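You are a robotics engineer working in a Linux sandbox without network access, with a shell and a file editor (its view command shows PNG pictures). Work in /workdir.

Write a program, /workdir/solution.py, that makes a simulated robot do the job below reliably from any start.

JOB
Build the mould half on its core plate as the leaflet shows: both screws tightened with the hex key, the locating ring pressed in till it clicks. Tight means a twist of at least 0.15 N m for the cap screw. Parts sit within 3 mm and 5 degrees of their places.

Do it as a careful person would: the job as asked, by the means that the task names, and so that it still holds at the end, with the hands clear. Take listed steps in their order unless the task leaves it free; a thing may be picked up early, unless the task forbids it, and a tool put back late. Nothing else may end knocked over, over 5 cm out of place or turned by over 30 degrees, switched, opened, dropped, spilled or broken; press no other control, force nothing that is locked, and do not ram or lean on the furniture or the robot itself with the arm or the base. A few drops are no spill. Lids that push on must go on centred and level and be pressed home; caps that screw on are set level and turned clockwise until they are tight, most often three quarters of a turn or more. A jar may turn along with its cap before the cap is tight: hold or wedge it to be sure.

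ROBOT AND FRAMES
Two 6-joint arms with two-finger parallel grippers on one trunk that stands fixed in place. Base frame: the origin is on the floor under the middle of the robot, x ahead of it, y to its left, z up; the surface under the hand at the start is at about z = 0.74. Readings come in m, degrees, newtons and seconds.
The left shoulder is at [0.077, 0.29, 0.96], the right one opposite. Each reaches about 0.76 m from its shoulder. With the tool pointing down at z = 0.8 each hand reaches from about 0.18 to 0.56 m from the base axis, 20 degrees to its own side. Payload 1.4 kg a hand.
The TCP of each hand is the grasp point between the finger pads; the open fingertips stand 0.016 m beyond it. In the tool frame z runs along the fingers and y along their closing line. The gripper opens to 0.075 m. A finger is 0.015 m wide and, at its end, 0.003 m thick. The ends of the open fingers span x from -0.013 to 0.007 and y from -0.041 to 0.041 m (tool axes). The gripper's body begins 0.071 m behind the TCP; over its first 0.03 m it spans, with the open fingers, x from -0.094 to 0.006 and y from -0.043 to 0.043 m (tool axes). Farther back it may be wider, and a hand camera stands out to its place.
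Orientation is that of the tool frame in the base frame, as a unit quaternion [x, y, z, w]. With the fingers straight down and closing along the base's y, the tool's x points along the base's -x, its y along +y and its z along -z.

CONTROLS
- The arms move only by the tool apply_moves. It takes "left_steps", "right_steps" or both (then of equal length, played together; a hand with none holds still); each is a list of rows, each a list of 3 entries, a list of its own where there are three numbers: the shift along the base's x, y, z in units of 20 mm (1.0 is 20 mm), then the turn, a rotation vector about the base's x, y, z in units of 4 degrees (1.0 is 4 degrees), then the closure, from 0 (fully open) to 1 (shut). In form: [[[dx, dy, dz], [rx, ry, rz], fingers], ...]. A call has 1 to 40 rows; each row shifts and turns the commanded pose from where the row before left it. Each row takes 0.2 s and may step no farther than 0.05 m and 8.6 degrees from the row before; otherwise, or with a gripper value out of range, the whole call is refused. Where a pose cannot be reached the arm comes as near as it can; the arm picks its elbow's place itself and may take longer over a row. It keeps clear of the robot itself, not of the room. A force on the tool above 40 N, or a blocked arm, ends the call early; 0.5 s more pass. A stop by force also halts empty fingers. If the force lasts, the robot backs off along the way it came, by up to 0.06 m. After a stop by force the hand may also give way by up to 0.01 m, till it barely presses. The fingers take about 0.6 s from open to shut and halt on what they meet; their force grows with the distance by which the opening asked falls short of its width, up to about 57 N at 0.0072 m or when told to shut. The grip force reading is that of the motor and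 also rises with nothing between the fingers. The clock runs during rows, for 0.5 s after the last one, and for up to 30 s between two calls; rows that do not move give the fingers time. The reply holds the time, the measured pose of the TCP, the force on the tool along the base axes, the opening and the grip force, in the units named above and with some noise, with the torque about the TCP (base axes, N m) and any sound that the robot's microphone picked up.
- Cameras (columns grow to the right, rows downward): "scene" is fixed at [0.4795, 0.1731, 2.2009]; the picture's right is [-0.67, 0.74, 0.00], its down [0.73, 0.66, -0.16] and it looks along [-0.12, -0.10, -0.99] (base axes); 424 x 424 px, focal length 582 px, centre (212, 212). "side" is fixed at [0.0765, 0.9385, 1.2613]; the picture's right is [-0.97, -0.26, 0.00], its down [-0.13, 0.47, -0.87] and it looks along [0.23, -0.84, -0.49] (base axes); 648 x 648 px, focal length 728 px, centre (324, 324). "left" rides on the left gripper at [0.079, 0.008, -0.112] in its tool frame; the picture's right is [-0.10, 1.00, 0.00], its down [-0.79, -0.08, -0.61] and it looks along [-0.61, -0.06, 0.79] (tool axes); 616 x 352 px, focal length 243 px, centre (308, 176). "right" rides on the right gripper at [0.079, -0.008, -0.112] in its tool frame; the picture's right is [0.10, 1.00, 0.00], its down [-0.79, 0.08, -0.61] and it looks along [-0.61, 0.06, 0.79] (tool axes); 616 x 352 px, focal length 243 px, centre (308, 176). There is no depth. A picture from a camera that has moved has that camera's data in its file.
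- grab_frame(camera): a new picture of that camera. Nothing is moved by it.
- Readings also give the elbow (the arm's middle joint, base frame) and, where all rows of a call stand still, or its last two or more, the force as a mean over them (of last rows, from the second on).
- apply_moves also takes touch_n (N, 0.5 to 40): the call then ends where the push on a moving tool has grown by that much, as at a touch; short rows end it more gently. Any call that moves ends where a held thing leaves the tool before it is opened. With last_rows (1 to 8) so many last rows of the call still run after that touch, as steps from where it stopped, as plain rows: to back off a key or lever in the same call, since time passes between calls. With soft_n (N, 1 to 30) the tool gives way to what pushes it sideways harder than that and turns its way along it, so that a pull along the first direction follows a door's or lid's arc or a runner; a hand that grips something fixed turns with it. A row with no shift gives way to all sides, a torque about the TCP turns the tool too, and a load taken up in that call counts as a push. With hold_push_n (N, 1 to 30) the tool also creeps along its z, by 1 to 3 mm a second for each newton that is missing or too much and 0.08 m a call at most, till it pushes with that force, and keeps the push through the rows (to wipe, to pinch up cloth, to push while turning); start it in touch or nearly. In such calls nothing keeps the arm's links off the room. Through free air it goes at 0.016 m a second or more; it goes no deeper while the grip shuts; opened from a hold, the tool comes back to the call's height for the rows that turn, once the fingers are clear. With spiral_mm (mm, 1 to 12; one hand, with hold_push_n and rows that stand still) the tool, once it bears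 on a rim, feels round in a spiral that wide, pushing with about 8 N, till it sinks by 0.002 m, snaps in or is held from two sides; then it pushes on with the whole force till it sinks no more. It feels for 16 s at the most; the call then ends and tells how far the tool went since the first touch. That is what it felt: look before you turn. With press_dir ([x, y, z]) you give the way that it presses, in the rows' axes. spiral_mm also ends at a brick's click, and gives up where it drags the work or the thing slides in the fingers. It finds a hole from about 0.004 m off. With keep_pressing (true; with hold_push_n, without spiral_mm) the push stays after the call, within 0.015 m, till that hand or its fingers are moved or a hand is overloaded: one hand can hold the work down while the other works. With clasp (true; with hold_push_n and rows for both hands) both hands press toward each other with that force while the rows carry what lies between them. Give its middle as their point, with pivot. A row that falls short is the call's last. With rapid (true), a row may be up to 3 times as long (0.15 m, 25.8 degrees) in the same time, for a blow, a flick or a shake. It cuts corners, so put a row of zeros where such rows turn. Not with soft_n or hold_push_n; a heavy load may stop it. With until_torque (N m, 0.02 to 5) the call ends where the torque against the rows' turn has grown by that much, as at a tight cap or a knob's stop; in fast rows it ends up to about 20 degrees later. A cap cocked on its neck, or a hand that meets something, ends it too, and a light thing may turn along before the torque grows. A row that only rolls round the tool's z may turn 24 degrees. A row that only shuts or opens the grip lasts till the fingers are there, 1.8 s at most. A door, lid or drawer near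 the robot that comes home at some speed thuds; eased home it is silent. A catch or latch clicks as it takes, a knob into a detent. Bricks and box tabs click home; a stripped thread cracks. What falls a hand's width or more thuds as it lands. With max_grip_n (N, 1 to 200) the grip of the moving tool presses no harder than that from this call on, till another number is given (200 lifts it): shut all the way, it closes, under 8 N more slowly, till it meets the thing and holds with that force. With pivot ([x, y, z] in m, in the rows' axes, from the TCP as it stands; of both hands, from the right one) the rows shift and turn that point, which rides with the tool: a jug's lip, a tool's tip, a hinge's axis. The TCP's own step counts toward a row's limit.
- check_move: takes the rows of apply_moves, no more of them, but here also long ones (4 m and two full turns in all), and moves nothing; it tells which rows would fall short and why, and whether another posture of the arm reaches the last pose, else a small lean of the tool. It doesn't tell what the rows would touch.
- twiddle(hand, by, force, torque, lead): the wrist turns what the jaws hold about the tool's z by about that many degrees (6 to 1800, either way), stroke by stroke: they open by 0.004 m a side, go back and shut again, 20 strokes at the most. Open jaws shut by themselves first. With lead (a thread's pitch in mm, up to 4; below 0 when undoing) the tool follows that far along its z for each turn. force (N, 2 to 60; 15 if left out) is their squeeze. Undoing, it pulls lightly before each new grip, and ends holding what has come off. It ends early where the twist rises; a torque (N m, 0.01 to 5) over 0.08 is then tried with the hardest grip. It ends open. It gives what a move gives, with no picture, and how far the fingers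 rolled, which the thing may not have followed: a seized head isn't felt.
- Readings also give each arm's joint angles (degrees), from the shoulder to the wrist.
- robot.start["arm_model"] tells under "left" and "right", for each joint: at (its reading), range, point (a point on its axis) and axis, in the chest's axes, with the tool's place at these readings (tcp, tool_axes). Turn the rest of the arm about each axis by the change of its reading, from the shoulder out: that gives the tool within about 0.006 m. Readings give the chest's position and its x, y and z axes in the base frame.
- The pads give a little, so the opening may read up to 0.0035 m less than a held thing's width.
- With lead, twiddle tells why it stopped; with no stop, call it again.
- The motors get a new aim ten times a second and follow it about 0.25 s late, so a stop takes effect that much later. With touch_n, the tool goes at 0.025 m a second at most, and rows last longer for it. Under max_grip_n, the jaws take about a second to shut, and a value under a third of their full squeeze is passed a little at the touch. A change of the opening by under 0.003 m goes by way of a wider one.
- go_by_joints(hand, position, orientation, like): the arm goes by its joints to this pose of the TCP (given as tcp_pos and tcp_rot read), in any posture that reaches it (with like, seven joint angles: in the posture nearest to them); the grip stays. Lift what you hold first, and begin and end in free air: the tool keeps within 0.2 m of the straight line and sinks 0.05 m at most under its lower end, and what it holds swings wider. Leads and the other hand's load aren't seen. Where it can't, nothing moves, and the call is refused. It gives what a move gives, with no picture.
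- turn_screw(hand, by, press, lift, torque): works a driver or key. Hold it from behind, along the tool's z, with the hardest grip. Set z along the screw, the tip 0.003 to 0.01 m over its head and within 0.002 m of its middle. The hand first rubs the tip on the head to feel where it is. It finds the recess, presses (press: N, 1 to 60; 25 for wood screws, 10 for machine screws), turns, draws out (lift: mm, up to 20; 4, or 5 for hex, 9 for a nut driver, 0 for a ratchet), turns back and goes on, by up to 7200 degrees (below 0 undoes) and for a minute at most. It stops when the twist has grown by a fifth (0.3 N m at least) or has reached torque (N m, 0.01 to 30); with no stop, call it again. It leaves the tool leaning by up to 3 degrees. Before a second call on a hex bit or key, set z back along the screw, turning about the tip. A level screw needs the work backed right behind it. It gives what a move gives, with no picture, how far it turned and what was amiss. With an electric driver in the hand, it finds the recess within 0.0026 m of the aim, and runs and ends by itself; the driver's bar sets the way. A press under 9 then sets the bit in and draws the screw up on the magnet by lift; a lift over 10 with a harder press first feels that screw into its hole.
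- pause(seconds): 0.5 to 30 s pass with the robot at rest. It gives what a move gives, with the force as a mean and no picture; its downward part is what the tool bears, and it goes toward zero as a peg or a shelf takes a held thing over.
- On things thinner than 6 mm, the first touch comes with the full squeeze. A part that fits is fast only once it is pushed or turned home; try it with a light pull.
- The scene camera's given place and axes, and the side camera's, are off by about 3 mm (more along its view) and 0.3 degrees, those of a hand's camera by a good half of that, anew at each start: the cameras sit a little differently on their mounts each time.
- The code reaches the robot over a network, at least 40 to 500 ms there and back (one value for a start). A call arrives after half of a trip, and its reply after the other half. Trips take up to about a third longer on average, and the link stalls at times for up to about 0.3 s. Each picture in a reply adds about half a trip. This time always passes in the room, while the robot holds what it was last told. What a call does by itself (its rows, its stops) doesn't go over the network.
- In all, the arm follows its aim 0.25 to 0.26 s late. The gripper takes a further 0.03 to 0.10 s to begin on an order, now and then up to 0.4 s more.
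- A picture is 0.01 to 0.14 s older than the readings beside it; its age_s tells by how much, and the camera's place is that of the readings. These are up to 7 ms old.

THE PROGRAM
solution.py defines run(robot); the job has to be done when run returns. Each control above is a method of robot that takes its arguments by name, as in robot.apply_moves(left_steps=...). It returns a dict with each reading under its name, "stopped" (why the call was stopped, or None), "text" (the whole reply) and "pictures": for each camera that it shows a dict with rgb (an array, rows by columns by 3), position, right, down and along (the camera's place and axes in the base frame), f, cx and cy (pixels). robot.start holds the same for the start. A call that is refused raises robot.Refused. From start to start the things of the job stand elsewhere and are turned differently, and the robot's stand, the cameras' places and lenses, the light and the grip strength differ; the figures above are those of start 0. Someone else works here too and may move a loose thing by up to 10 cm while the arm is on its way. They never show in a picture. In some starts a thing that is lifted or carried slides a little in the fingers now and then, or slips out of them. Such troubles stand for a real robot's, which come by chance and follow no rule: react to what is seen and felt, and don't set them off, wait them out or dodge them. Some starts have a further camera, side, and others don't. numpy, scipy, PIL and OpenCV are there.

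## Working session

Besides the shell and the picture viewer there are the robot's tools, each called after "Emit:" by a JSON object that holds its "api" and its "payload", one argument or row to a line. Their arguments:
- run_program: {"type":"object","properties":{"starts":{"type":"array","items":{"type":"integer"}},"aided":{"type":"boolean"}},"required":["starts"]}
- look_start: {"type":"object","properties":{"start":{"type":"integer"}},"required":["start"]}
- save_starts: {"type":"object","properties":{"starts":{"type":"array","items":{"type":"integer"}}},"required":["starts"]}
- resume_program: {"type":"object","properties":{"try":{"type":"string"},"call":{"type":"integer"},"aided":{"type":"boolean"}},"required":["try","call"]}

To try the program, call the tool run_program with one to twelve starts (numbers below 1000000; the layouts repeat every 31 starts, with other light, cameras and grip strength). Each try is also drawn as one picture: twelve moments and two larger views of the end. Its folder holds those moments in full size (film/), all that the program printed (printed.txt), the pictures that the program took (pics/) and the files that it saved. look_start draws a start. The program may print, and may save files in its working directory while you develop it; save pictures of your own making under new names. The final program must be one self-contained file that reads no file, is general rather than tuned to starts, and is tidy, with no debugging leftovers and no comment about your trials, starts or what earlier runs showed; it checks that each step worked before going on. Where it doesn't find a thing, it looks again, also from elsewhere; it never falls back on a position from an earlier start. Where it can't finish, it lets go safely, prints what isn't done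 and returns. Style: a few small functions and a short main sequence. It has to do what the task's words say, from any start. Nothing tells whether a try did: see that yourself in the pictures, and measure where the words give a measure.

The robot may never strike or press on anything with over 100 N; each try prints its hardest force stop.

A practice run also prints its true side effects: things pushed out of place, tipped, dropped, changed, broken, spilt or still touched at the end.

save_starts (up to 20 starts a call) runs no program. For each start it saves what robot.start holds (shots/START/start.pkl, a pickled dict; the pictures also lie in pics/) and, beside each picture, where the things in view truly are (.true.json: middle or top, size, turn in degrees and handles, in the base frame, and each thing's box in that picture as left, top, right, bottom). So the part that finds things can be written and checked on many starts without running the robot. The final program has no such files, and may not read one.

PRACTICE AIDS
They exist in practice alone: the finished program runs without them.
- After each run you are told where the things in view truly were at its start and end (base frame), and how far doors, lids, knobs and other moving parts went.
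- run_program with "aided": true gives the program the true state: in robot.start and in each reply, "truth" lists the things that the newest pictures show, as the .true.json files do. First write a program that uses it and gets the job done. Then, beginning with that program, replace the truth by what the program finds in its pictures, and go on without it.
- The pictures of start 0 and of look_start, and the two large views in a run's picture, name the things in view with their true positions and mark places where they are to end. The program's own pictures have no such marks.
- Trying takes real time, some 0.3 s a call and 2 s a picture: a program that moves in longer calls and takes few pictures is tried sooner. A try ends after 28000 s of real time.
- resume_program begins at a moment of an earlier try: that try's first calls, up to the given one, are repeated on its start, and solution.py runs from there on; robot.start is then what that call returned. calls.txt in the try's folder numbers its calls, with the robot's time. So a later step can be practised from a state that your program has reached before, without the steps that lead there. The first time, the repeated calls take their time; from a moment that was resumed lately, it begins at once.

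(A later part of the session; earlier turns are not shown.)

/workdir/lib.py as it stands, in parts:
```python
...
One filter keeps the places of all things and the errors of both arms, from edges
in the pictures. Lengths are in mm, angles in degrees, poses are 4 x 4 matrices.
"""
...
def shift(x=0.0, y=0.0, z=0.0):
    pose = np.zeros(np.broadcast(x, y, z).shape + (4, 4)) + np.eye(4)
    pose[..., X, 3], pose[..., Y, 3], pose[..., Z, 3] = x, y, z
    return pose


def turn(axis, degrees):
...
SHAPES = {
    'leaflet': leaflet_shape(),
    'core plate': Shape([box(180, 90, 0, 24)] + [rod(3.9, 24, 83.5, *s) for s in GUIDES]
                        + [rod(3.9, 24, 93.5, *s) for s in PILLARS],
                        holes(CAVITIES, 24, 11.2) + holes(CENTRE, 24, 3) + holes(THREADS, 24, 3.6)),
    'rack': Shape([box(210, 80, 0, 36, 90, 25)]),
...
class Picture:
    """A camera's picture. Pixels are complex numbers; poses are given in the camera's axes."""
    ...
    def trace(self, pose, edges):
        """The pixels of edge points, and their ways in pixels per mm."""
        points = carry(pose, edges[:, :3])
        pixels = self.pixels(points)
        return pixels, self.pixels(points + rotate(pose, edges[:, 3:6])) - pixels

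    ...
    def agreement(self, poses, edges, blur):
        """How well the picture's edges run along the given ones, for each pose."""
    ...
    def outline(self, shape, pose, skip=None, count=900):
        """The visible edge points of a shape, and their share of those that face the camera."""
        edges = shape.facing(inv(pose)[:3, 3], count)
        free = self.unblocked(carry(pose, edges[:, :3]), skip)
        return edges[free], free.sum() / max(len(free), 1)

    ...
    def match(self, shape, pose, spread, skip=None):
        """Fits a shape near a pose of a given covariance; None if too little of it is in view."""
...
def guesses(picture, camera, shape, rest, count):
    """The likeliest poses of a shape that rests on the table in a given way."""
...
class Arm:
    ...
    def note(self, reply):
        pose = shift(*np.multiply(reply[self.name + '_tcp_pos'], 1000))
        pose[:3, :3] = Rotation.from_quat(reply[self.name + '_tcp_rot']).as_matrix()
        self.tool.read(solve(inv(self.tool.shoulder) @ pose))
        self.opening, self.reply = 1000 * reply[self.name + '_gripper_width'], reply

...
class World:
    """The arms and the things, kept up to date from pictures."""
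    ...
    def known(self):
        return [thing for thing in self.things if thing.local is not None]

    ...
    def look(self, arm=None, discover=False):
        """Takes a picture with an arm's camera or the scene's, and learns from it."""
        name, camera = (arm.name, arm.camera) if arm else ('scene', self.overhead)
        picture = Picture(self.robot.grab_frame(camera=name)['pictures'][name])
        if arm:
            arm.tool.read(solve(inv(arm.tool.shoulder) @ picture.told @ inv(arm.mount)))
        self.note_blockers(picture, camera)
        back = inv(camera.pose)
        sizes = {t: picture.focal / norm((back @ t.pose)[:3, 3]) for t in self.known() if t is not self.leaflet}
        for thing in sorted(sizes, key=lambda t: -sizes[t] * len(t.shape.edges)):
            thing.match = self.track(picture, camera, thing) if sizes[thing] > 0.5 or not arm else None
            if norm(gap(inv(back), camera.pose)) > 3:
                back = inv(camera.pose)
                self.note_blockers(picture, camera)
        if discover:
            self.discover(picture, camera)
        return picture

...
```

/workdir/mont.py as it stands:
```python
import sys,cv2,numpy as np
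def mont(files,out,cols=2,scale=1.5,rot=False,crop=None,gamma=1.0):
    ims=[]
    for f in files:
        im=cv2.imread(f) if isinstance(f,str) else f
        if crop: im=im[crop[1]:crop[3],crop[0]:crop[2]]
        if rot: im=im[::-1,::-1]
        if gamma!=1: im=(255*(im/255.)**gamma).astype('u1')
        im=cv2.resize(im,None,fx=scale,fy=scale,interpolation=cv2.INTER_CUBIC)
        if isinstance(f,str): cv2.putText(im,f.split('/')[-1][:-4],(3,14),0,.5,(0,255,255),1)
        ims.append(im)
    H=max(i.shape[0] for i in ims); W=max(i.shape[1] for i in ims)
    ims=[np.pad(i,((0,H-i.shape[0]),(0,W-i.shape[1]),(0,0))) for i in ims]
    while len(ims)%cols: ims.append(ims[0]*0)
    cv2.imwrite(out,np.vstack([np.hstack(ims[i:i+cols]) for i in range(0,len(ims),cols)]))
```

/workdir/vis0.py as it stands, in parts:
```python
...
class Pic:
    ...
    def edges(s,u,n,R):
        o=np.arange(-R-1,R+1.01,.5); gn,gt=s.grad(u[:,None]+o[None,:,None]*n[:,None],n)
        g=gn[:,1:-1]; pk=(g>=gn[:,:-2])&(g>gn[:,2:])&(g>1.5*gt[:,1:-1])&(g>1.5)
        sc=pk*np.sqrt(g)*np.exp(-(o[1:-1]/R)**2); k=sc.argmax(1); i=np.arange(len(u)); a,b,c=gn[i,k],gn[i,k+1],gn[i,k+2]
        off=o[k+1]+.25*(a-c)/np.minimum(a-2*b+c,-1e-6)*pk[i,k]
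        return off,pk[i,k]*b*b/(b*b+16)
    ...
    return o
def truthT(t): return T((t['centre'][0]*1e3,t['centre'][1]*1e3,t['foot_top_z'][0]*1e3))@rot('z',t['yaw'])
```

Emit:
{"api": "run_program", "payload": {
  "starts": [37,41,47,49,51,52,54,57,60,34],
  "aided": true
}}

```text
start 37: the program ran to its end; ended at 133 s after 60 calls; force stops 0; side effects: none; picture: runs/007_start37/film.png
truly, at the start (base frame, m): core plate middle [0.546, 0.168, 0.787], turned -13.0 degrees; support plate middle [0.386, 0.354, 0.745], turned -38.0 degrees; pin retainer middle [0.514, 0.352, 0.746], turned -75.0 degrees; ejector plate middle [0.614, 0.314, 0.744], turned -81.0 degrees; clamp plate middle [0.368, 0.106, 0.746], turned -92.0 degrees; core insert middle [0.324, -0.071, 0.751], turned -52.0 degrees; ejector pin middle [0.536, -0.035, 0.78], turned -122.0 degrees; core insert middle [0.333, -0.218, 0.751], turned -179.0 degrees; ejector pin middle [0.512, -0.073, 0.78], turned -122.0 degrees; core insert middle [0.596, -0.293, 0.751], turned 27.0 degrees; ejector pin middle [0.488, -0.111, 0.78], turned -122.0 degrees; core insert middle [0.453, -0.326, 0.751], turned -159.0 degrees; ejector pin middle [0.464, -0.149, 0.78], turned -122.0 degrees; sprue puller middle [0.44, -0.187, 0.774], turned -122.0 degrees; return spring middle [0.66, 0.479, 0.753], turned -6.0 degrees; spacer block middle [0.391, 0.534, 0.771], turned 29.0 degrees
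truly, at the end (base frame, m): core plate middle [0.546, 0.168, 0.787], turned -13.0 degrees; support plate middle [0.386, 0.354, 0.745], turned -38.0 degrees; pin retainer middle [0.514, 0.352, 0.746], turned -75.0 degrees; ejector plate middle [0.614, 0.314, 0.744], turned -81.0 degrees; clamp plate middle [0.368, 0.106, 0.746], turned -92.0 degrees; core insert middle [0.324, -0.071, 0.751], turned -52.0 degrees; ejector pin middle [0.536, -0.035, 0.78], turned -122.0 degrees; core insert middle [0.333, -0.218, 0.751], turned -179.0 degrees; ejector pin middle [0.512, -0.073, 0.78], turned -122.0 degrees; core insert middle [0.596, -0.293, 0.751], turned 27.0 degrees; ejector pin middle [0.488, -0.111, 0.78], turned -122.0 degrees; core insert middle [0.453, -0.326, 0.751], turned -159.0 degrees; ejector pin middle [0.464, -0.149, 0.78], turned -122.0 degrees; sprue puller middle [0.44, -0.187, 0.774], turned -122.0 degrees; return spring middle [0.66, 0.479, 0.753], turned -6.0 degrees; spacer block middle [0.391, 0.534, 0.771], turned 29.0 degrees

start 41: the program ran to its end; ended at 145 s after 60 calls; force stops 0; side effects: none; picture: runs/007_start41/film.png
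truly, at the start (base frame, m): core plate middle [0.56, -0.034, 0.787], turned -74.0 degrees; support plate middle [0.334, 0.222, 0.745], turned 94.0 degrees; pin retainer middle [0.641, 0.417, 0.746], turned 160.0 degrees; ejector plate middle [0.544, 0.177, 0.744], turned 125.0 degrees; clamp plate middle [0.425, 0.008, 0.746], turned -102.0 degrees; core insert middle [0.388, -0.126, 0.751], turned 157.0 degrees; ejector pin middle [0.532, -0.195, 0.78], turned -103.0 degrees; core insert middle [0.343, -0.212, 0.751], turned -100.0 degrees; ejector pin middle [0.522, -0.239, 0.78], turned -103.0 degrees; core insert middle [0.39, -0.259, 0.751], turned 178.0 degrees; ejector pin middle [0.511, -0.282, 0.78], turned -103.0 degrees; core insert middle [0.504, -0.436, 0.751], turned 161.0 degrees; ejector pin middle [0.501, -0.326, 0.78], turned -103.0 degrees; sprue puller middle [0.491, -0.37, 0.774], turned -103.0 degrees; return spring middle [0.431, 0.343, 0.753], turned -115.0 degrees; spacer block middle [0.418, 0.255, 0.771], turned 77.0 degrees
truly, at the end (base frame, m): core plate middle [0.56, -0.034, 0.787], turned -74.0 degrees; support plate middle [0.334, 0.222, 0.745], turned 94.0 degrees; pin retainer middle [0.641, 0.417, 0.746], turned 160.0 degrees; ejector plate middle [0.544, 0.177, 0.744], turned 125.0 degrees; clamp plate middle [0.425, 0.008, 0.746], turned -102.0 degrees; core insert middle [0.388, -0.126, 0.751], turned 157.0 degrees; ejector pin middle [0.532, -0.195, 0.78], turned -103.0 degrees; core insert middle [0.343, -0.212, 0.751], turned -100.0 degrees; ejector pin middle [0.522, -0.239, 0.78], turned -103.0 degrees; core insert middle [0.39, -0.259, 0.751], turned 178.0 degrees; ejector pin middle [0.511, -0.282, 0.78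], turned -103.0 degrees; core insert middle [0.504, -0.436, 0.751], turned 161.0 degrees; ejector pin middle [0.501, -0.326, 0.78], turned -103.0 degrees; sprue puller middle [0.491, -0.37, 0.774], turned -103.0 degrees; return spring middle [0.431, 0.343, 0.753], turned -115.0 degrees; spacer block middle [0.418, 0.255, 0.771], turned 77.0 degrees

start 47: the program ran to its end; ended at 9 s after 3 calls; force stops 0; side effects: none; picture: runs/007_start47/film.png
truly, at the start (base frame, m): core plate middle [0.404, -0.314, 0.787], turned 135.0 degrees; support plate middle [0.388, -0.104, 0.745], turned -49.0 degrees; pin retainer middle [0.656, -0.046, 0.746], turned 147.0 degrees; ejector plate middle [0.49, -0.198, 0.744], turned 53.0 degrees; clamp plate middle [0.284, -0.217, 0.746], turned 36.0 degrees; core insert middle [0.057, -0.634, 0.751], turned -166.0 degrees; ejector pin middle [0.277, -0.427, 0.78], turned -134.0 degrees; core insert middle [-0.06, -0.536, 0.751], turned 137.0 degrees; ejector pin middle [0.246, -0.46, 0.78], turned -134.0 degrees; core insert middle [0.143, -0.484, 0.751], turned 82.0 degrees; ejector pin middle [0.215, -0.492, 0.78], turned -134.0 degrees; core insert middle [0.297, -0.679, 0.751], turned -48.0 degrees; ejector pin middle [0.184, -0.525, 0.78], turned -134.0 degrees; sprue puller middle [0.152, -0.557, 0.774], turned -134.0 degrees; return spring middle [0.587, -0.094, 0.753], turned -167.0 degrees; spacer block middle [0.704, -0.223, 0.771], turned 20.0 degrees
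truly, at the end (base frame, m): core plate middle [0.404, -0.314, 0.787], turned 135.0 degrees; support plate middle [0.388, -0.104, 0.745], turned -49.0 degrees; pin retainer middle [0.656, -0.046, 0.746], turned 147.0 degrees; ejector plate middle [0.49, -0.198, 0.744], turned 53.0 degrees; clamp plate middle [0.284, -0.217, 0.746], turned 36.0 degrees; core insert middle [0.057, -0.634, 0.751], turned -166.0 degrees; ejector pin middle [0.277, -0.427, 0.78], turned -134.0 degrees; core insert middle [-0.06, -0.536, 0.751], turned 137.0 degrees; ejector pin middle [0.246, -0.46, 0.78], turned -134.0 degrees; core insert middle [0.143, -0.484, 0.751], turned 82.0 degrees; ejector pin middle [0.215, -0.492, 0.78], turned -134.0 degrees; core insert middle [0.297, -0.679, 0.751], turned -48.0 degrees; ejector pin middle [0.184, -0.525, 0.78], turned -134.0 degrees; sprue puller middle [0.152, -0.557, 0.774], turned -134.0 degrees; return spring middle [0.587, -0.094, 0.753], turned -167.0 degrees; spacer block middle [0.704, -0.223, 0.771], turned 20.0 degrees

start 49: the program ran to its end; ended at 128 s after 60 calls; force stops 0; side effects: none; picture: runs/007_start49/film.png
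truly, at the start (base frame, m): core plate middle [0.538, 0.079, 0.787], turned -81.0 degrees; support plate middle [0.342, 0.176, 0.745], turned 41.0 degrees; pin retainer middle [0.428, 0.447, 0.746], turned 49.0 degrees; ejector plate middle [0.595, 0.379, 0.744], turned 173.0 degrees; clamp plate middle [0.364, 0.015, 0.746], turned -12.0 degrees; core insert middle [0.542, -0.071, 0.751], turned -107.0 degrees; ejector pin middle [0.526, -0.15, 0.78], turned -89.0 degrees; core insert middle [0.435, -0.345, 0.751], turned -10.0 degrees; ejector pin middle [0.527, -0.195, 0.78], turned -89.0 degrees; core insert middle [0.337, -0.161, 0.751], turned -142.0 degrees; ejector pin middle [0.527, -0.24, 0.78], turned -89.0 degrees; core insert middle [0.428, -0.066, 0.751], turned 55.0 degrees; ejector pin middle [0.527, -0.285, 0.78], turned -89.0 degrees; sprue puller middle [0.528, -0.33, 0.774], turned -89.0 degrees; return spring middle [0.706, 0.477, 0.753], turned 45.0 degrees; spacer block middle [0.475, 0.332, 0.771], turned 79.0 degrees
truly, at the end (base frame, m): core plate middle [0.538, 0.079, 0.787], turned -81.0 degrees; support plate middle [0.342, 0.176, 0.745], turned 41.0 degrees; pin retainer middle [0.428, 0.447, 0.746], turned 49.0 degrees; ejector plate middle [0.595, 0.379, 0.744], turned 173.0 degrees; clamp plate middle [0.364, 0.015, 0.746], turned -12.0 degrees; core insert middle [0.542, -0.071, 0.751], turned -107.0 degrees; ejector pin middle [0.526, -0.15, 0.78], turned -89.0 degrees; core insert middle [0.435, -0.345, 0.751], turned -10.0 degrees; ejector pin middle [0.527, -0.195, 0.78], turned -89.0 degrees; core insert middle [0.337, -0.161, 0.751], turned -142.0 degrees; ejector pin middle [0.527, -0.24, 0.78], turned -89.0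 degrees; core insert middle [0.428, -0.066, 0.751], turned 55.0 degrees; ejector pin middle [0.527, -0.285, 0.78], turned -89.0 degrees; sprue puller middle [0.528, -0.33, 0.774], turned -89.0 degrees; return spring middle [0.706, 0.477, 0.753], turned 45.0 degrees; spacer block middle [0.475, 0.332, 0.771], turned 79.0 degrees

start 51: the program ran to its end; ended at 121 s after 60 calls; force stops 0; side effects: none; picture: runs/007_start51/film.png
truly, at the start (base frame, m): core plate middle [0.544, -0.034, 0.787], turned -102.0 degrees; support plate middle [0.407, 0.154, 0.745], turned 21.0 degrees; pin retainer middle [0.389, 0.285, 0.746], turned 169.0 degrees; ejector plate middle [0.556, 0.223, 0.744], turned 126.0 degrees; clamp plate middle [0.4, -0.054, 0.746], turned 109.0 degrees; core insert middle [0.317, -0.479, 0.751], turned -13.0 degrees; ejector pin middle [0.506, -0.22, 0.78], turned -93.0 degrees; core insert middle [0.779, -0.278, 0.751], turned -177.0 degrees; ejector pin middle [0.503, -0.265, 0.78], turned -93.0 degrees; core insert middle [0.381, -0.197, 0.751], turned 95.0 degrees; ejector pin middle [0.5, -0.31, 0.78], turned -93.0 degrees; core insert middle [0.347, -0.275, 0.751], turned 138.0 degrees; ejector pin middle [0.498, -0.355, 0.78], turned -93.0 degrees; sprue puller middle [0.495, -0.4, 0.774], turned -93.0 degrees; return spring middle [0.316, 0.025, 0.753], turned 7.0 degrees; spacer block middle [0.679, 0.398, 0.771], turned 57.0 degrees
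truly, at the end (base frame, m): core plate middle [0.544, -0.034, 0.787], turned -102.0 degrees; support plate middle [0.407, 0.154, 0.745], turned 21.0 degrees; pin retainer middle [0.389, 0.285, 0.746], turned 169.0 degrees; ejector plate middle [0.556, 0.223, 0.744], turned 126.0 degrees; clamp plate middle [0.4, -0.054, 0.746], turned 109.0 degrees; core insert middle [0.317, -0.479, 0.751], turned -13.0 degrees; ejector pin middle [0.506, -0.22, 0.78], turned -93.0 degrees; core insert middle [0.779, -0.278, 0.751], turned -177.0 degrees; ejector pin middle [0.503, -0.265, 0.78], turned -93.0 degrees; core insert middle [0.381, -0.197, 0.751], turned 95.0 degrees; ejector pin middle [0.5, -0.31, 0.78], turned -93.0 degrees; core insert middle [0.347, -0.275, 0.751], turned 138.0 degrees; ejector pin middle [0.498, -0.355, 0.78], turned -93.0 degrees; sprue puller middle [0.495, -0.4, 0.774], turned -93.0 degrees; return spring middle [0.316, 0.025, 0.753], turned 7.0 degrees; spacer block middle [0.679, 0.398, 0.771], turned 57.0 degrees

start 52: the program ran to its end; ended at 137 s after 60 calls; force stops 0; side effects: none; picture: runs/007_start52/film.png
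truly, at the start (base frame, m): core plate middle [0.493, -0.061, 0.787], turned 14.0 degrees; support plate middle [0.293, 0.168, 0.745], turned -82.0 degrees; pin retainer middle [0.416, 0.189, 0.746], turned 38.0 degrees; ejector plate middle [0.603, 0.26, 0.744], turned -22.0 degrees; clamp plate middle [0.34, -0.073, 0.746], turned -88.0 degrees; core insert middle [0.301, -0.243, 0.751], turned -176.0 degrees; ejector pin middle [0.455, -0.167, 0.78], turned -95.0 degrees; core insert middle [0.744, -0.302, 0.751], turned 74.0 degrees; ejector pin middle [0.451, -0.212, 0.78], turned -95.0 degrees; core insert middle [0.352, -0.318, 0.751], turned -126.0 degrees; ejector pin middle [0.447, -0.257, 0.78], turned -95.0 degrees; core insert middle [0.441, -0.462, 0.751], turned -155.0 degrees; ejector pin middle [0.443, -0.302, 0.78], turned -95.0 degrees; sprue puller middle [0.439, -0.347, 0.774], turned -95.0 degrees; return spring middle [0.45, 0.385, 0.753], turned 55.0 degrees; spacer block middle [0.382, 0.47, 0.771], turned -21.0 degrees
truly, at the end (base frame, m): core plate middle [0.493, -0.061, 0.787], turned 14.0 degrees; support plate middle [0.293, 0.168, 0.745], turned -82.0 degrees; pin retainer middle [0.416, 0.189, 0.746], turned 38.0 degrees; ejector plate middle [0.603, 0.26, 0.744], turned -22.0 degrees; clamp plate middle [0.34, -0.073, 0.746], turned -88.0 degrees; core insert middle [0.301, -0.243, 0.751], turned -176.0 degrees; ejector pin middle [0.455, -0.167, 0.78], turned -95.0 degrees; core insert middle [0.744, -0.302, 0.751], turned 74.0 degrees; ejector pin middle [0.451, -0.212, 0.78], turned -95.0 degrees; core insert middle [0.352, -0.318, 0.751], turned -126.0 degrees; ejector pin middle [0.447, -0.257, 0.78], turned -95.0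 degrees; core insert middle [0.441, -0.462, 0.751], turned -155.0 degrees; ejector pin middle [0.443, -0.302, 0.78], turned -95.0 degrees; sprue puller middle [0.439, -0.347, 0.774], turned -95.0 degrees; return spring middle [0.45, 0.385, 0.753], turned 55.0 degrees; spacer block middle [0.382, 0.47, 0.771], turned -21.0 degrees

start 54: the program ran to its end; ended at 122 s after 60 calls; force stops 0; side effects: none; picture: runs/007_start54/film.png
truly, at the start (base frame, m): core plate middle [0.566, 0.058, 0.787], turned -68.0 degrees; support plate middle [0.398, 0.25, 0.745], turned -90.0 degrees; pin retainer middle [0.422, 0.053, 0.746], turned 65.0 degrees; ejector plate middle [0.764, 0.32, 0.744], turned -169.0 degrees; clamp plate middle [0.32, 0.204, 0.746], turned -94.0 degrees; core insert middle [0.352, -0.21, 0.751], turned 133.0 degrees; ejector pin middle [0.454, -0.168, 0.78], turned -83.0 degrees; core insert middle [0.385, -0.078, 0.751], turned 78.0 degrees; ejector pin middle [0.459, -0.213, 0.78], turned -83.0 degrees; core insert middle [0.405, -0.163, 0.751], turned 1.0 degrees; ejector pin middle [0.464, -0.257, 0.78], turned -83.0 degrees; core insert middle [0.349, -0.264, 0.751], turned -173.0 degrees; ejector pin middle [0.469, -0.302, 0.78], turned -83.0 degrees; sprue puller middle [0.474, -0.347, 0.774], turned -83.0 degrees; return spring middle [0.579, 0.29, 0.753], turned -99.0 degrees; spacer block middle [0.482, 0.305, 0.771], turned 39.0 degrees
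truly, at the end (base frame, m): core plate middle [0.566, 0.058, 0.787], turned -68.0 degrees; support plate middle [0.398, 0.25, 0.745], turned -90.0 degrees; pin retainer middle [0.422, 0.053, 0.746], turned 65.0 degrees; ejector plate middle [0.764, 0.32, 0.744], turned -169.0 degrees; clamp plate middle [0.32, 0.204, 0.746], turned -94.0 degrees; core insert middle [0.352, -0.21, 0.751], turned 133.0 degrees; ejector pin middle [0.454, -0.168, 0.78], turned -83.0 degrees; core insert middle [0.385, -0.078, 0.751], turned 78.0 degrees; ejector pin middle [0.459, -0.213, 0.78], turned -83.0 degrees; core insert middle [0.405, -0.163, 0.751], turned 1.0 degrees; ejector pin middle [0.464, -0.257, 0.78], turned -83.0 degrees; core insert middle [0.349, -0.264, 0.751], turned -173.0 degrees; ejector pin middle [0.469, -0.302, 0.78], turned -83.0 degrees; sprue puller middle [0.474, -0.347, 0.774], turned -83.0 degrees; return spring middle [0.579, 0.29, 0.753], turned -99.0 degrees; spacer block middle [0.482, 0.305, 0.771], turned 39.0 degrees

start 57: the program ran to its end; ended at 6 s after 3 calls; force stops 0; side effects: none; picture: runs/007_start57/film.png
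truly, at the start (base frame, m): core plate middle [0.51, 0.018, 0.787], turned 3.0 degrees; support plate middle [0.389, 0.353, 0.745], turned 90.0 degrees; pin retainer middle [0.467, 0.143, 0.746], turned -34.0 degrees; ejector plate middle [0.589, 0.166, 0.744], turned -106.0 degrees; clamp plate middle [0.337, 0.107, 0.746], turned -88.0 degrees; core insert middle [0.383, -0.289, 0.751], turned -122.0 degrees; ejector pin middle [0.52, -0.255, 0.78], turned -69.0 degrees; core insert middle [0.46, -0.261, 0.751], turned -172.0 degrees; ejector pin middle [0.536, -0.297, 0.78], turned -69.0 degrees; core insert middle [0.51, -0.077, 0.751], turned 148.0 degrees; ejector pin middle [0.552, -0.339, 0.78], turned -69.0 degrees; core insert middle [0.411, -0.386, 0.751], turned 96.0 degrees; ejector pin middle [0.569, -0.381, 0.78], turned -69.0 degrees; sprue puller middle [0.585, -0.423, 0.774], turned -69.0 degrees; return spring middle [0.571, 0.375, 0.753], turned 98.0 degrees; spacer block middle [0.479, 0.268, 0.771], turned 133.0 degrees
truly, at the end (base frame, m): core plate middle [0.51, 0.018, 0.787], turned 3.0 degrees; support plate middle [0.389, 0.353, 0.745], turned 90.0 degrees; pin retainer middle [0.467, 0.143, 0.746], turned -34.0 degrees; ejector plate middle [0.589, 0.166, 0.744], turned -106.0 degrees; clamp plate middle [0.337, 0.107, 0.746], turned -88.0 degrees; core insert middle [0.383, -0.289, 0.751], turned -122.0 degrees; ejector pin middle [0.52, -0.255, 0.78], turned -69.0 degrees; core insert middle [0.46, -0.261, 0.751], turned -172.0 degrees; ejector pin middle [0.536, -0.297, 0.78], turned -69.0 degrees; core insert middle [0.51, -0.077, 0.751], turned 148.0 degrees; ejector pin middle [0.552, -0.339, 0.78], turned -69.0 degrees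; core insert middle [0.411, -0.386, 0.751], turned 96.0 degrees; ejector pin middle [0.569, -0.381, 0.78], turned -69.0 degrees; sprue puller middle [0.585, -0.423, 0.774], turned -69.0 degrees; return spring middle [0.571, 0.375, 0.753], turned 98.0 degrees; spacer block middle [0.479, 0.268, 0.771], turned 133.0 degrees

start 60: the program ran to its end; ended at 138 s after 60 calls; force stops 0; side effects: none; picture: runs/007_start60/film.png
truly, at the start (base frame, m): core plate middle [0.592, -0.078, 0.787], turned 82.0 degrees; support plate middle [0.346, 0.178, 0.745], turned -108.0 degrees; pin retainer middle [0.472, 0.137, 0.746], turned -82.0 degrees; ejector plate middle [0.597, 0.237, 0.744], turned -24.0 degrees; clamp plate middle [0.4, -0.05, 0.746], turned -91.0 degrees; core insert middle [0.491, -0.155, 0.751], turned -150.0 degrees; ejector pin middle [0.528, -0.231, 0.78], turned -84.0 degrees; core insert middle [0.483, -0.482, 0.751], turned 162.0 degrees; ejector pin middle [0.533, -0.275, 0.78], turned -84.0 degrees; core insert middle [0.634, -0.488, 0.751], turned -111.0 degrees; ejector pin middle [0.538, -0.32, 0.78], turned -84.0 degrees; core insert middle [0.333, 0.04, 0.751], turned -24.0 degrees; ejector pin middle [0.543, -0.365, 0.78], turned -84.0 degrees; sprue puller middle [0.548, -0.41, 0.774], turned -84.0 degrees; return spring middle [0.562, 0.098, 0.753], turned 30.0 degrees; spacer block middle [0.489, -0.039, 0.771], turned 175.0 degrees
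truly, at the end (base frame, m): core plate middle [0.592, -0.078, 0.787], turned 82.0 degrees; support plate middle [0.346, 0.178, 0.745], turned -108.0 degrees; pin retainer middle [0.472, 0.137, 0.746], turned -82.0 degrees; ejector plate middle [0.597, 0.237, 0.744], turned -24.0 degrees; clamp plate middle [0.4, -0.05, 0.746], turned -91.0 degrees; core insert middle [0.491, -0.155, 0.751], turned -150.0 degrees; ejector pin middle [0.528, -0.231, 0.78], turned -84.0 degrees; core insert middle [0.483, -0.482, 0.751], turned 162.0 degrees; ejector pin middle [0.533, -0.275, 0.78], turned -84.0 degrees; core insert middle [0.634, -0.488, 0.751], turned -111.0 degrees; ejector pin middle [0.538, -0.32, 0.78], turned -84.0 degrees; core insert middle [0.333, 0.04, 0.751], turned -24.0 degrees; ejector pin middle [0.543, -0.365, 0.78], turned -84.0 degrees; sprue puller middle [0.548, -0.41, 0.774], turned -84.0 degrees; return spring middle [0.562, 0.098, 0.753], turned 30.0 degrees; spacer block middle [0.489, -0.039, 0.771], turned 175.0 degrees

start 34: the program ran to its end; ended at 153 s after 60 calls; force stops 0; side effects: none; picture: runs/007_start34/film.png
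truly, at the start (base frame, m): core plate middle [0.49, -0.06, 0.787], turned -3.0 degrees; support plate middle [0.346, 0.254, 0.745], turned -157.0 degrees; pin retainer middle [0.511, 0.196, 0.746], turned -119.0 degrees; ejector plate middle [0.55, 0.054, 0.744], turned -19.0 degrees; clamp plate middle [0.325, -0.064, 0.746], turned 88.0 degrees; core insert middle [0.381, 0.078, 0.751], turned -66.0 degrees; ejector pin middle [0.523, -0.15, 0.78], turned -97.0 degrees; core insert middle [0.339, -0.185, 0.751], turned -96.0 degrees; ejector pin middle [0.517, -0.194, 0.78], turned -97.0 degrees; core insert middle [0.317, -0.246, 0.751], turned 6.0 degrees; ejector pin middle [0.512, -0.239, 0.78], turned -97.0 degrees; core insert middle [0.406, -0.165, 0.751], turned -174.0 degrees; ejector pin middle [0.506, -0.284, 0.78], turned -97.0 degrees; sprue puller middle [0.501, -0.328, 0.774], turned -97.0 degrees; return spring middle [0.358, 0.329, 0.753], turned 100.0 degrees; spacer block middle [0.528, 0.3, 0.771], turned 80.0 degrees
truly, at the end (base frame, m): core plate middle [0.49, -0.06, 0.787], turned -3.0 degrees; support plate middle [0.346, 0.254, 0.745], turned -157.0 degrees; pin retainer middle [0.511, 0.196, 0.746], turned -119.0 degrees; ejector plate middle [0.55, 0.054, 0.744], turned -19.0 degrees; clamp plate middle [0.325, -0.064, 0.746], turned 88.0 degrees; core insert middle [0.381, 0.078, 0.751], turned -66.0 degrees; ejector pin middle [0.523, -0.15, 0.78], turned -97.0 degrees; core insert middle [0.339, -0.185, 0.751], turned -96.0 degrees; ejector pin middle [0.517, -0.194, 0.78], turned -97.0 degrees; core insert middle [0.317, -0.246, 0.751], turned 6.0 degrees; ejector pin middle [0.512, -0.239, 0.78], turned -97.0 degrees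; core insert middle [0.406, -0.165, 0.751], turned -174.0 degrees; ejector pin middle [0.506, -0.284, 0.78], turned -97.0 degrees; sprue puller middle [0.501, -0.328, 0.774], turned -97.0 degrees; return spring middle [0.358, 0.329, 0.753], turned 100.0 degrees; spacer block middle [0.528, 0.3, 0.771], turned 80.0 degrees
```

```bash
cd /workdir && tail -n 4 runs/007*/out.txt | cut -c1-150 | sed 's/np.float64//g'
```

```text
==> runs/007_start34/out.txt <==
['leaflet', 'core plate']
[-1.27 -0.07  0.22  1.26 -2.37  4.26] ((0.6669491579904738), (1.0), (2.4216227132563373))
[ 0.06  0.13 -0.02  1.56  1.19  2.49] ((0.6803823281946042), (0.8072837632776935), (4.096626571524837))
END calls 60 real 159 cpu 36

==> runs/007_start37/out.txt <==
['leaflet', 'core plate', 'rack']
[ 0.02 -0.07 -0.08  2.77 -1.35  1.27] ((0.745830368127259), (0.896551724137931), (3.4757550187657493))
[-0.18 -0.09 -0.08  1.61 -0.94 -4.16] ((0.8392582064188788), (0.9375), (1.6395366670051799))
END calls 60 real 146 cpu 36

==> runs/007_start41/out.txt <==
['leaflet', 'core plate', 'rack']
[-0.14  0.39 -0.13  2.43 -2.99 -0.73] ((0.8841704075402482), (0.8793103448275862), (1.1687791390950415))
[ 1.47 -0.01  0.18 -1.37  2.28 -2.39] ((0.7914003301557635), (0.9745308310991957), (0.796966795828233))
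END calls 60 real 155 cpu 36

==> runs/007_start47/out.txt <==
    calibrate(a,w.core.pose[:3,3]+(0,0,20))
                ~~~~~~~~~~~^^^^^^
TypeError: 'NoneType' object is not subscriptable
END calls 3 real 8 cpu 2

==> runs/007_start49/out.txt <==
['leaflet', 'core plate']
[-0.43  0.05  0.36 -1.98 -0.08  0.55] ((0.774536842629918), (0.9664516129032258), (2.179845277479477))
[-0.47  0.51 -0.75  3.95  2.39 -0.49] ((0.8293200033465739), (0.9508426966292135), (5.11506038158292))
END calls 60 real 139 cpu 36

==> runs/007_start51/out.txt <==
['leaflet', 'core plate', 'rack']
[-0.27 -0.48 -0.12 -1.7   0.19  2.73] ((0.6581172425312906), (0.9665327978580991), (0.4680046892424755))
[-0.41  0.17 -0.47  2.68  0.5  -5.91] ((0.8367868099096821), (0.9362880886426593), (2.038463968211413))
END calls 60 real 138 cpu 35

==> runs/007_start52/out.txt <==
['leaflet', 'core plate', 'rack']
[ 1.31  0.34 -0.07  2.66  1.98  0.7 ] ((0.8368018473880027), (1.0), (0.9912799318344242))
[ 0.52  0.21  0.37 -0.29  1.16 -0.23] ((0.8154377941240556), (0.9262734584450402), (1.8302171704545829))
END calls 60 real 137 cpu 35

==> runs/007_start54/out.txt <==
['leaflet', 'core plate', 'rack']
[-0.12  0.17 -0.11 -0.27 -0.58 -3.05] ((0.7120443035864665), (1.0), (1.1593153366205402))
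[ 0.77 -0.38 -0.28 -1.85  1.98 -1.84] ((0.8467242758935184), (0.8760683760683761), (0.7987535064514077))
END calls 60 real 142 cpu 34

==> runs/007_start57/out.txt <==
    calibrate(a,w.core.pose[:3,3]+(0,0,20))
                ~~~~~~~~~~~^^^^^^
TypeError: 'NoneType' object is not subscriptable
END calls 3 real 7 cpu 2

==> runs/007_start60/out.txt <==
['leaflet', 'core plate', 'rack']
[ 0.82 -0.42 -0.29 -1.2   2.09  0.58] ((0.7311066087763051), (0.9680851063829787), (1.0286009541834946))
[ 0.47 -0.16 -0.42  1.8   2.71  0.87] ((0.7653055216853987), (0.9422535211267605), (0.5073259727732363))
END calls 60 real 147 cpu 35
```

```bash
cd /workdir && export OMP_NUM_THREADS=1 OPENBLAS_NUM_THREADS=1; cat > rp.py <<'E'
import os; os.environ['OPENBLAS_NUM_THREADS']='1'
import lib; from lib import *; import pickle,json,time,sys,glob
from mont import mont
np.set_printoptions(precision=2,suppress=True,linewidth=190,legacy='1.25'); cv2.setNumThreads(1)
def load(run):
    f=open(glob.glob(f'/workdir/runs/{run}/rec.pkl')[0],'rb')
    while True:
        try: yield pickle.load(f)
        except Exception: return
def draw(pic,items,k=2,g=.7,n=3000):
    im=cv2.resize((255*(pic.rgb[...,::-1]/255.)**g).astype('u1'),None,fx=k,fy=k,interpolation=cv2.INTER_CUBIC)
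    for o,sh,M in items:
        E,_=pic.outline(sh,M,o,n)
        for u in (pic.trace(M,E)[0]+.5+.5j)*k: im[int(u.imag),int(u.real)]=(0,255,0)
    return im
def drawall(w,pic,cam,k=2): return draw(pic,[(t,t.shape,inv(cam.pose)@t.pose) for t in w.known()],k)
def truthT(t): return shift(t['centre'][0]*1e3,t['centre'][1]*1e3,t['foot_top_z'][0]*1e3)@turn(Z,t['yaw'])
class Fake:
    def __init__(s,start): s.start=s.cur=start
    def grab_frame(s,camera): return s.cur
def replay(run):
    L=load(run); r=Fake(next(L)[2]); w=World(r); arms={a.name:a for a in w.arms}
    for n,kw,o in L:
        if n=='grab_frame': r.cur=o; yield w,arms.get(kw['camera'])
        else:
            for a in w.arms:
                if a.name+'_steps' in kw: a.note(o); a.aim=a.tool.joints
E
cat > t9.py <<'E'
from rp import *
ims=[]
for r in ('007_start47','007_start57'):
  for w,a in replay(r):
    p=Picture(w.robot.cur['pictures']['scene']); M=truthT(w.robot.start['truth'][0]); sh=SHAPES['core plate']; C=p.told
    print(M[:3,3],p.grain,p.agreement((inv(C)@M)[None],sh.edges[:300],2.),p.match(sh,inv(C)@M,np.diag([4, 4, 1, 0.4, 0.4, 2]) ** 2)[2:])
    G=guesses(p,C,sh,np.eye(4),3); print(G[:,:2,3].ravel(),p.agreement(inv(C)@G,sh.edges[:300],2.),[p.match(sh,inv(C)@G[0],np.diag([4, 4, 1, 0.4, 0.4, 2]) ** 2).support.round(2) for _ in range(9)])
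E
python t9.py
```

```text
[ 404. -314.  740.] 9.767507553100586 [0.19] (0.29919655371072, 1.0, 1.3340135121642838)
[338.32  97.96 451.65 196.88 347.53 142.21] [0.32 0.26 0.34] [0.26, 0.26, 0.26, 0.26, 0.26, 0.25, 0.26, 0.26, 0.24]
[510.  18. 740.] 8.485589027404785 [0.27] (0.7829622244711242, 1.0, 4.867409788529655)
[ 238.47 -523.84  237.6  -550.01  243.76  442.22] [0.36 0.35 0.34] [0.25, 0.28, 0.25, 0.29, 0.26, 0.29, 0.26, 0.27, 0.25]
```

```bash
cd /workdir && python -c "
from mont import mont; import glob
mont([sorted(glob.glob(f'runs/007_start{i}/pics/*scene.png'))[-1] for i in (47,57,60,51,34,49)],'v/a.png',3,1.1)"
```

```text
(no output)
```

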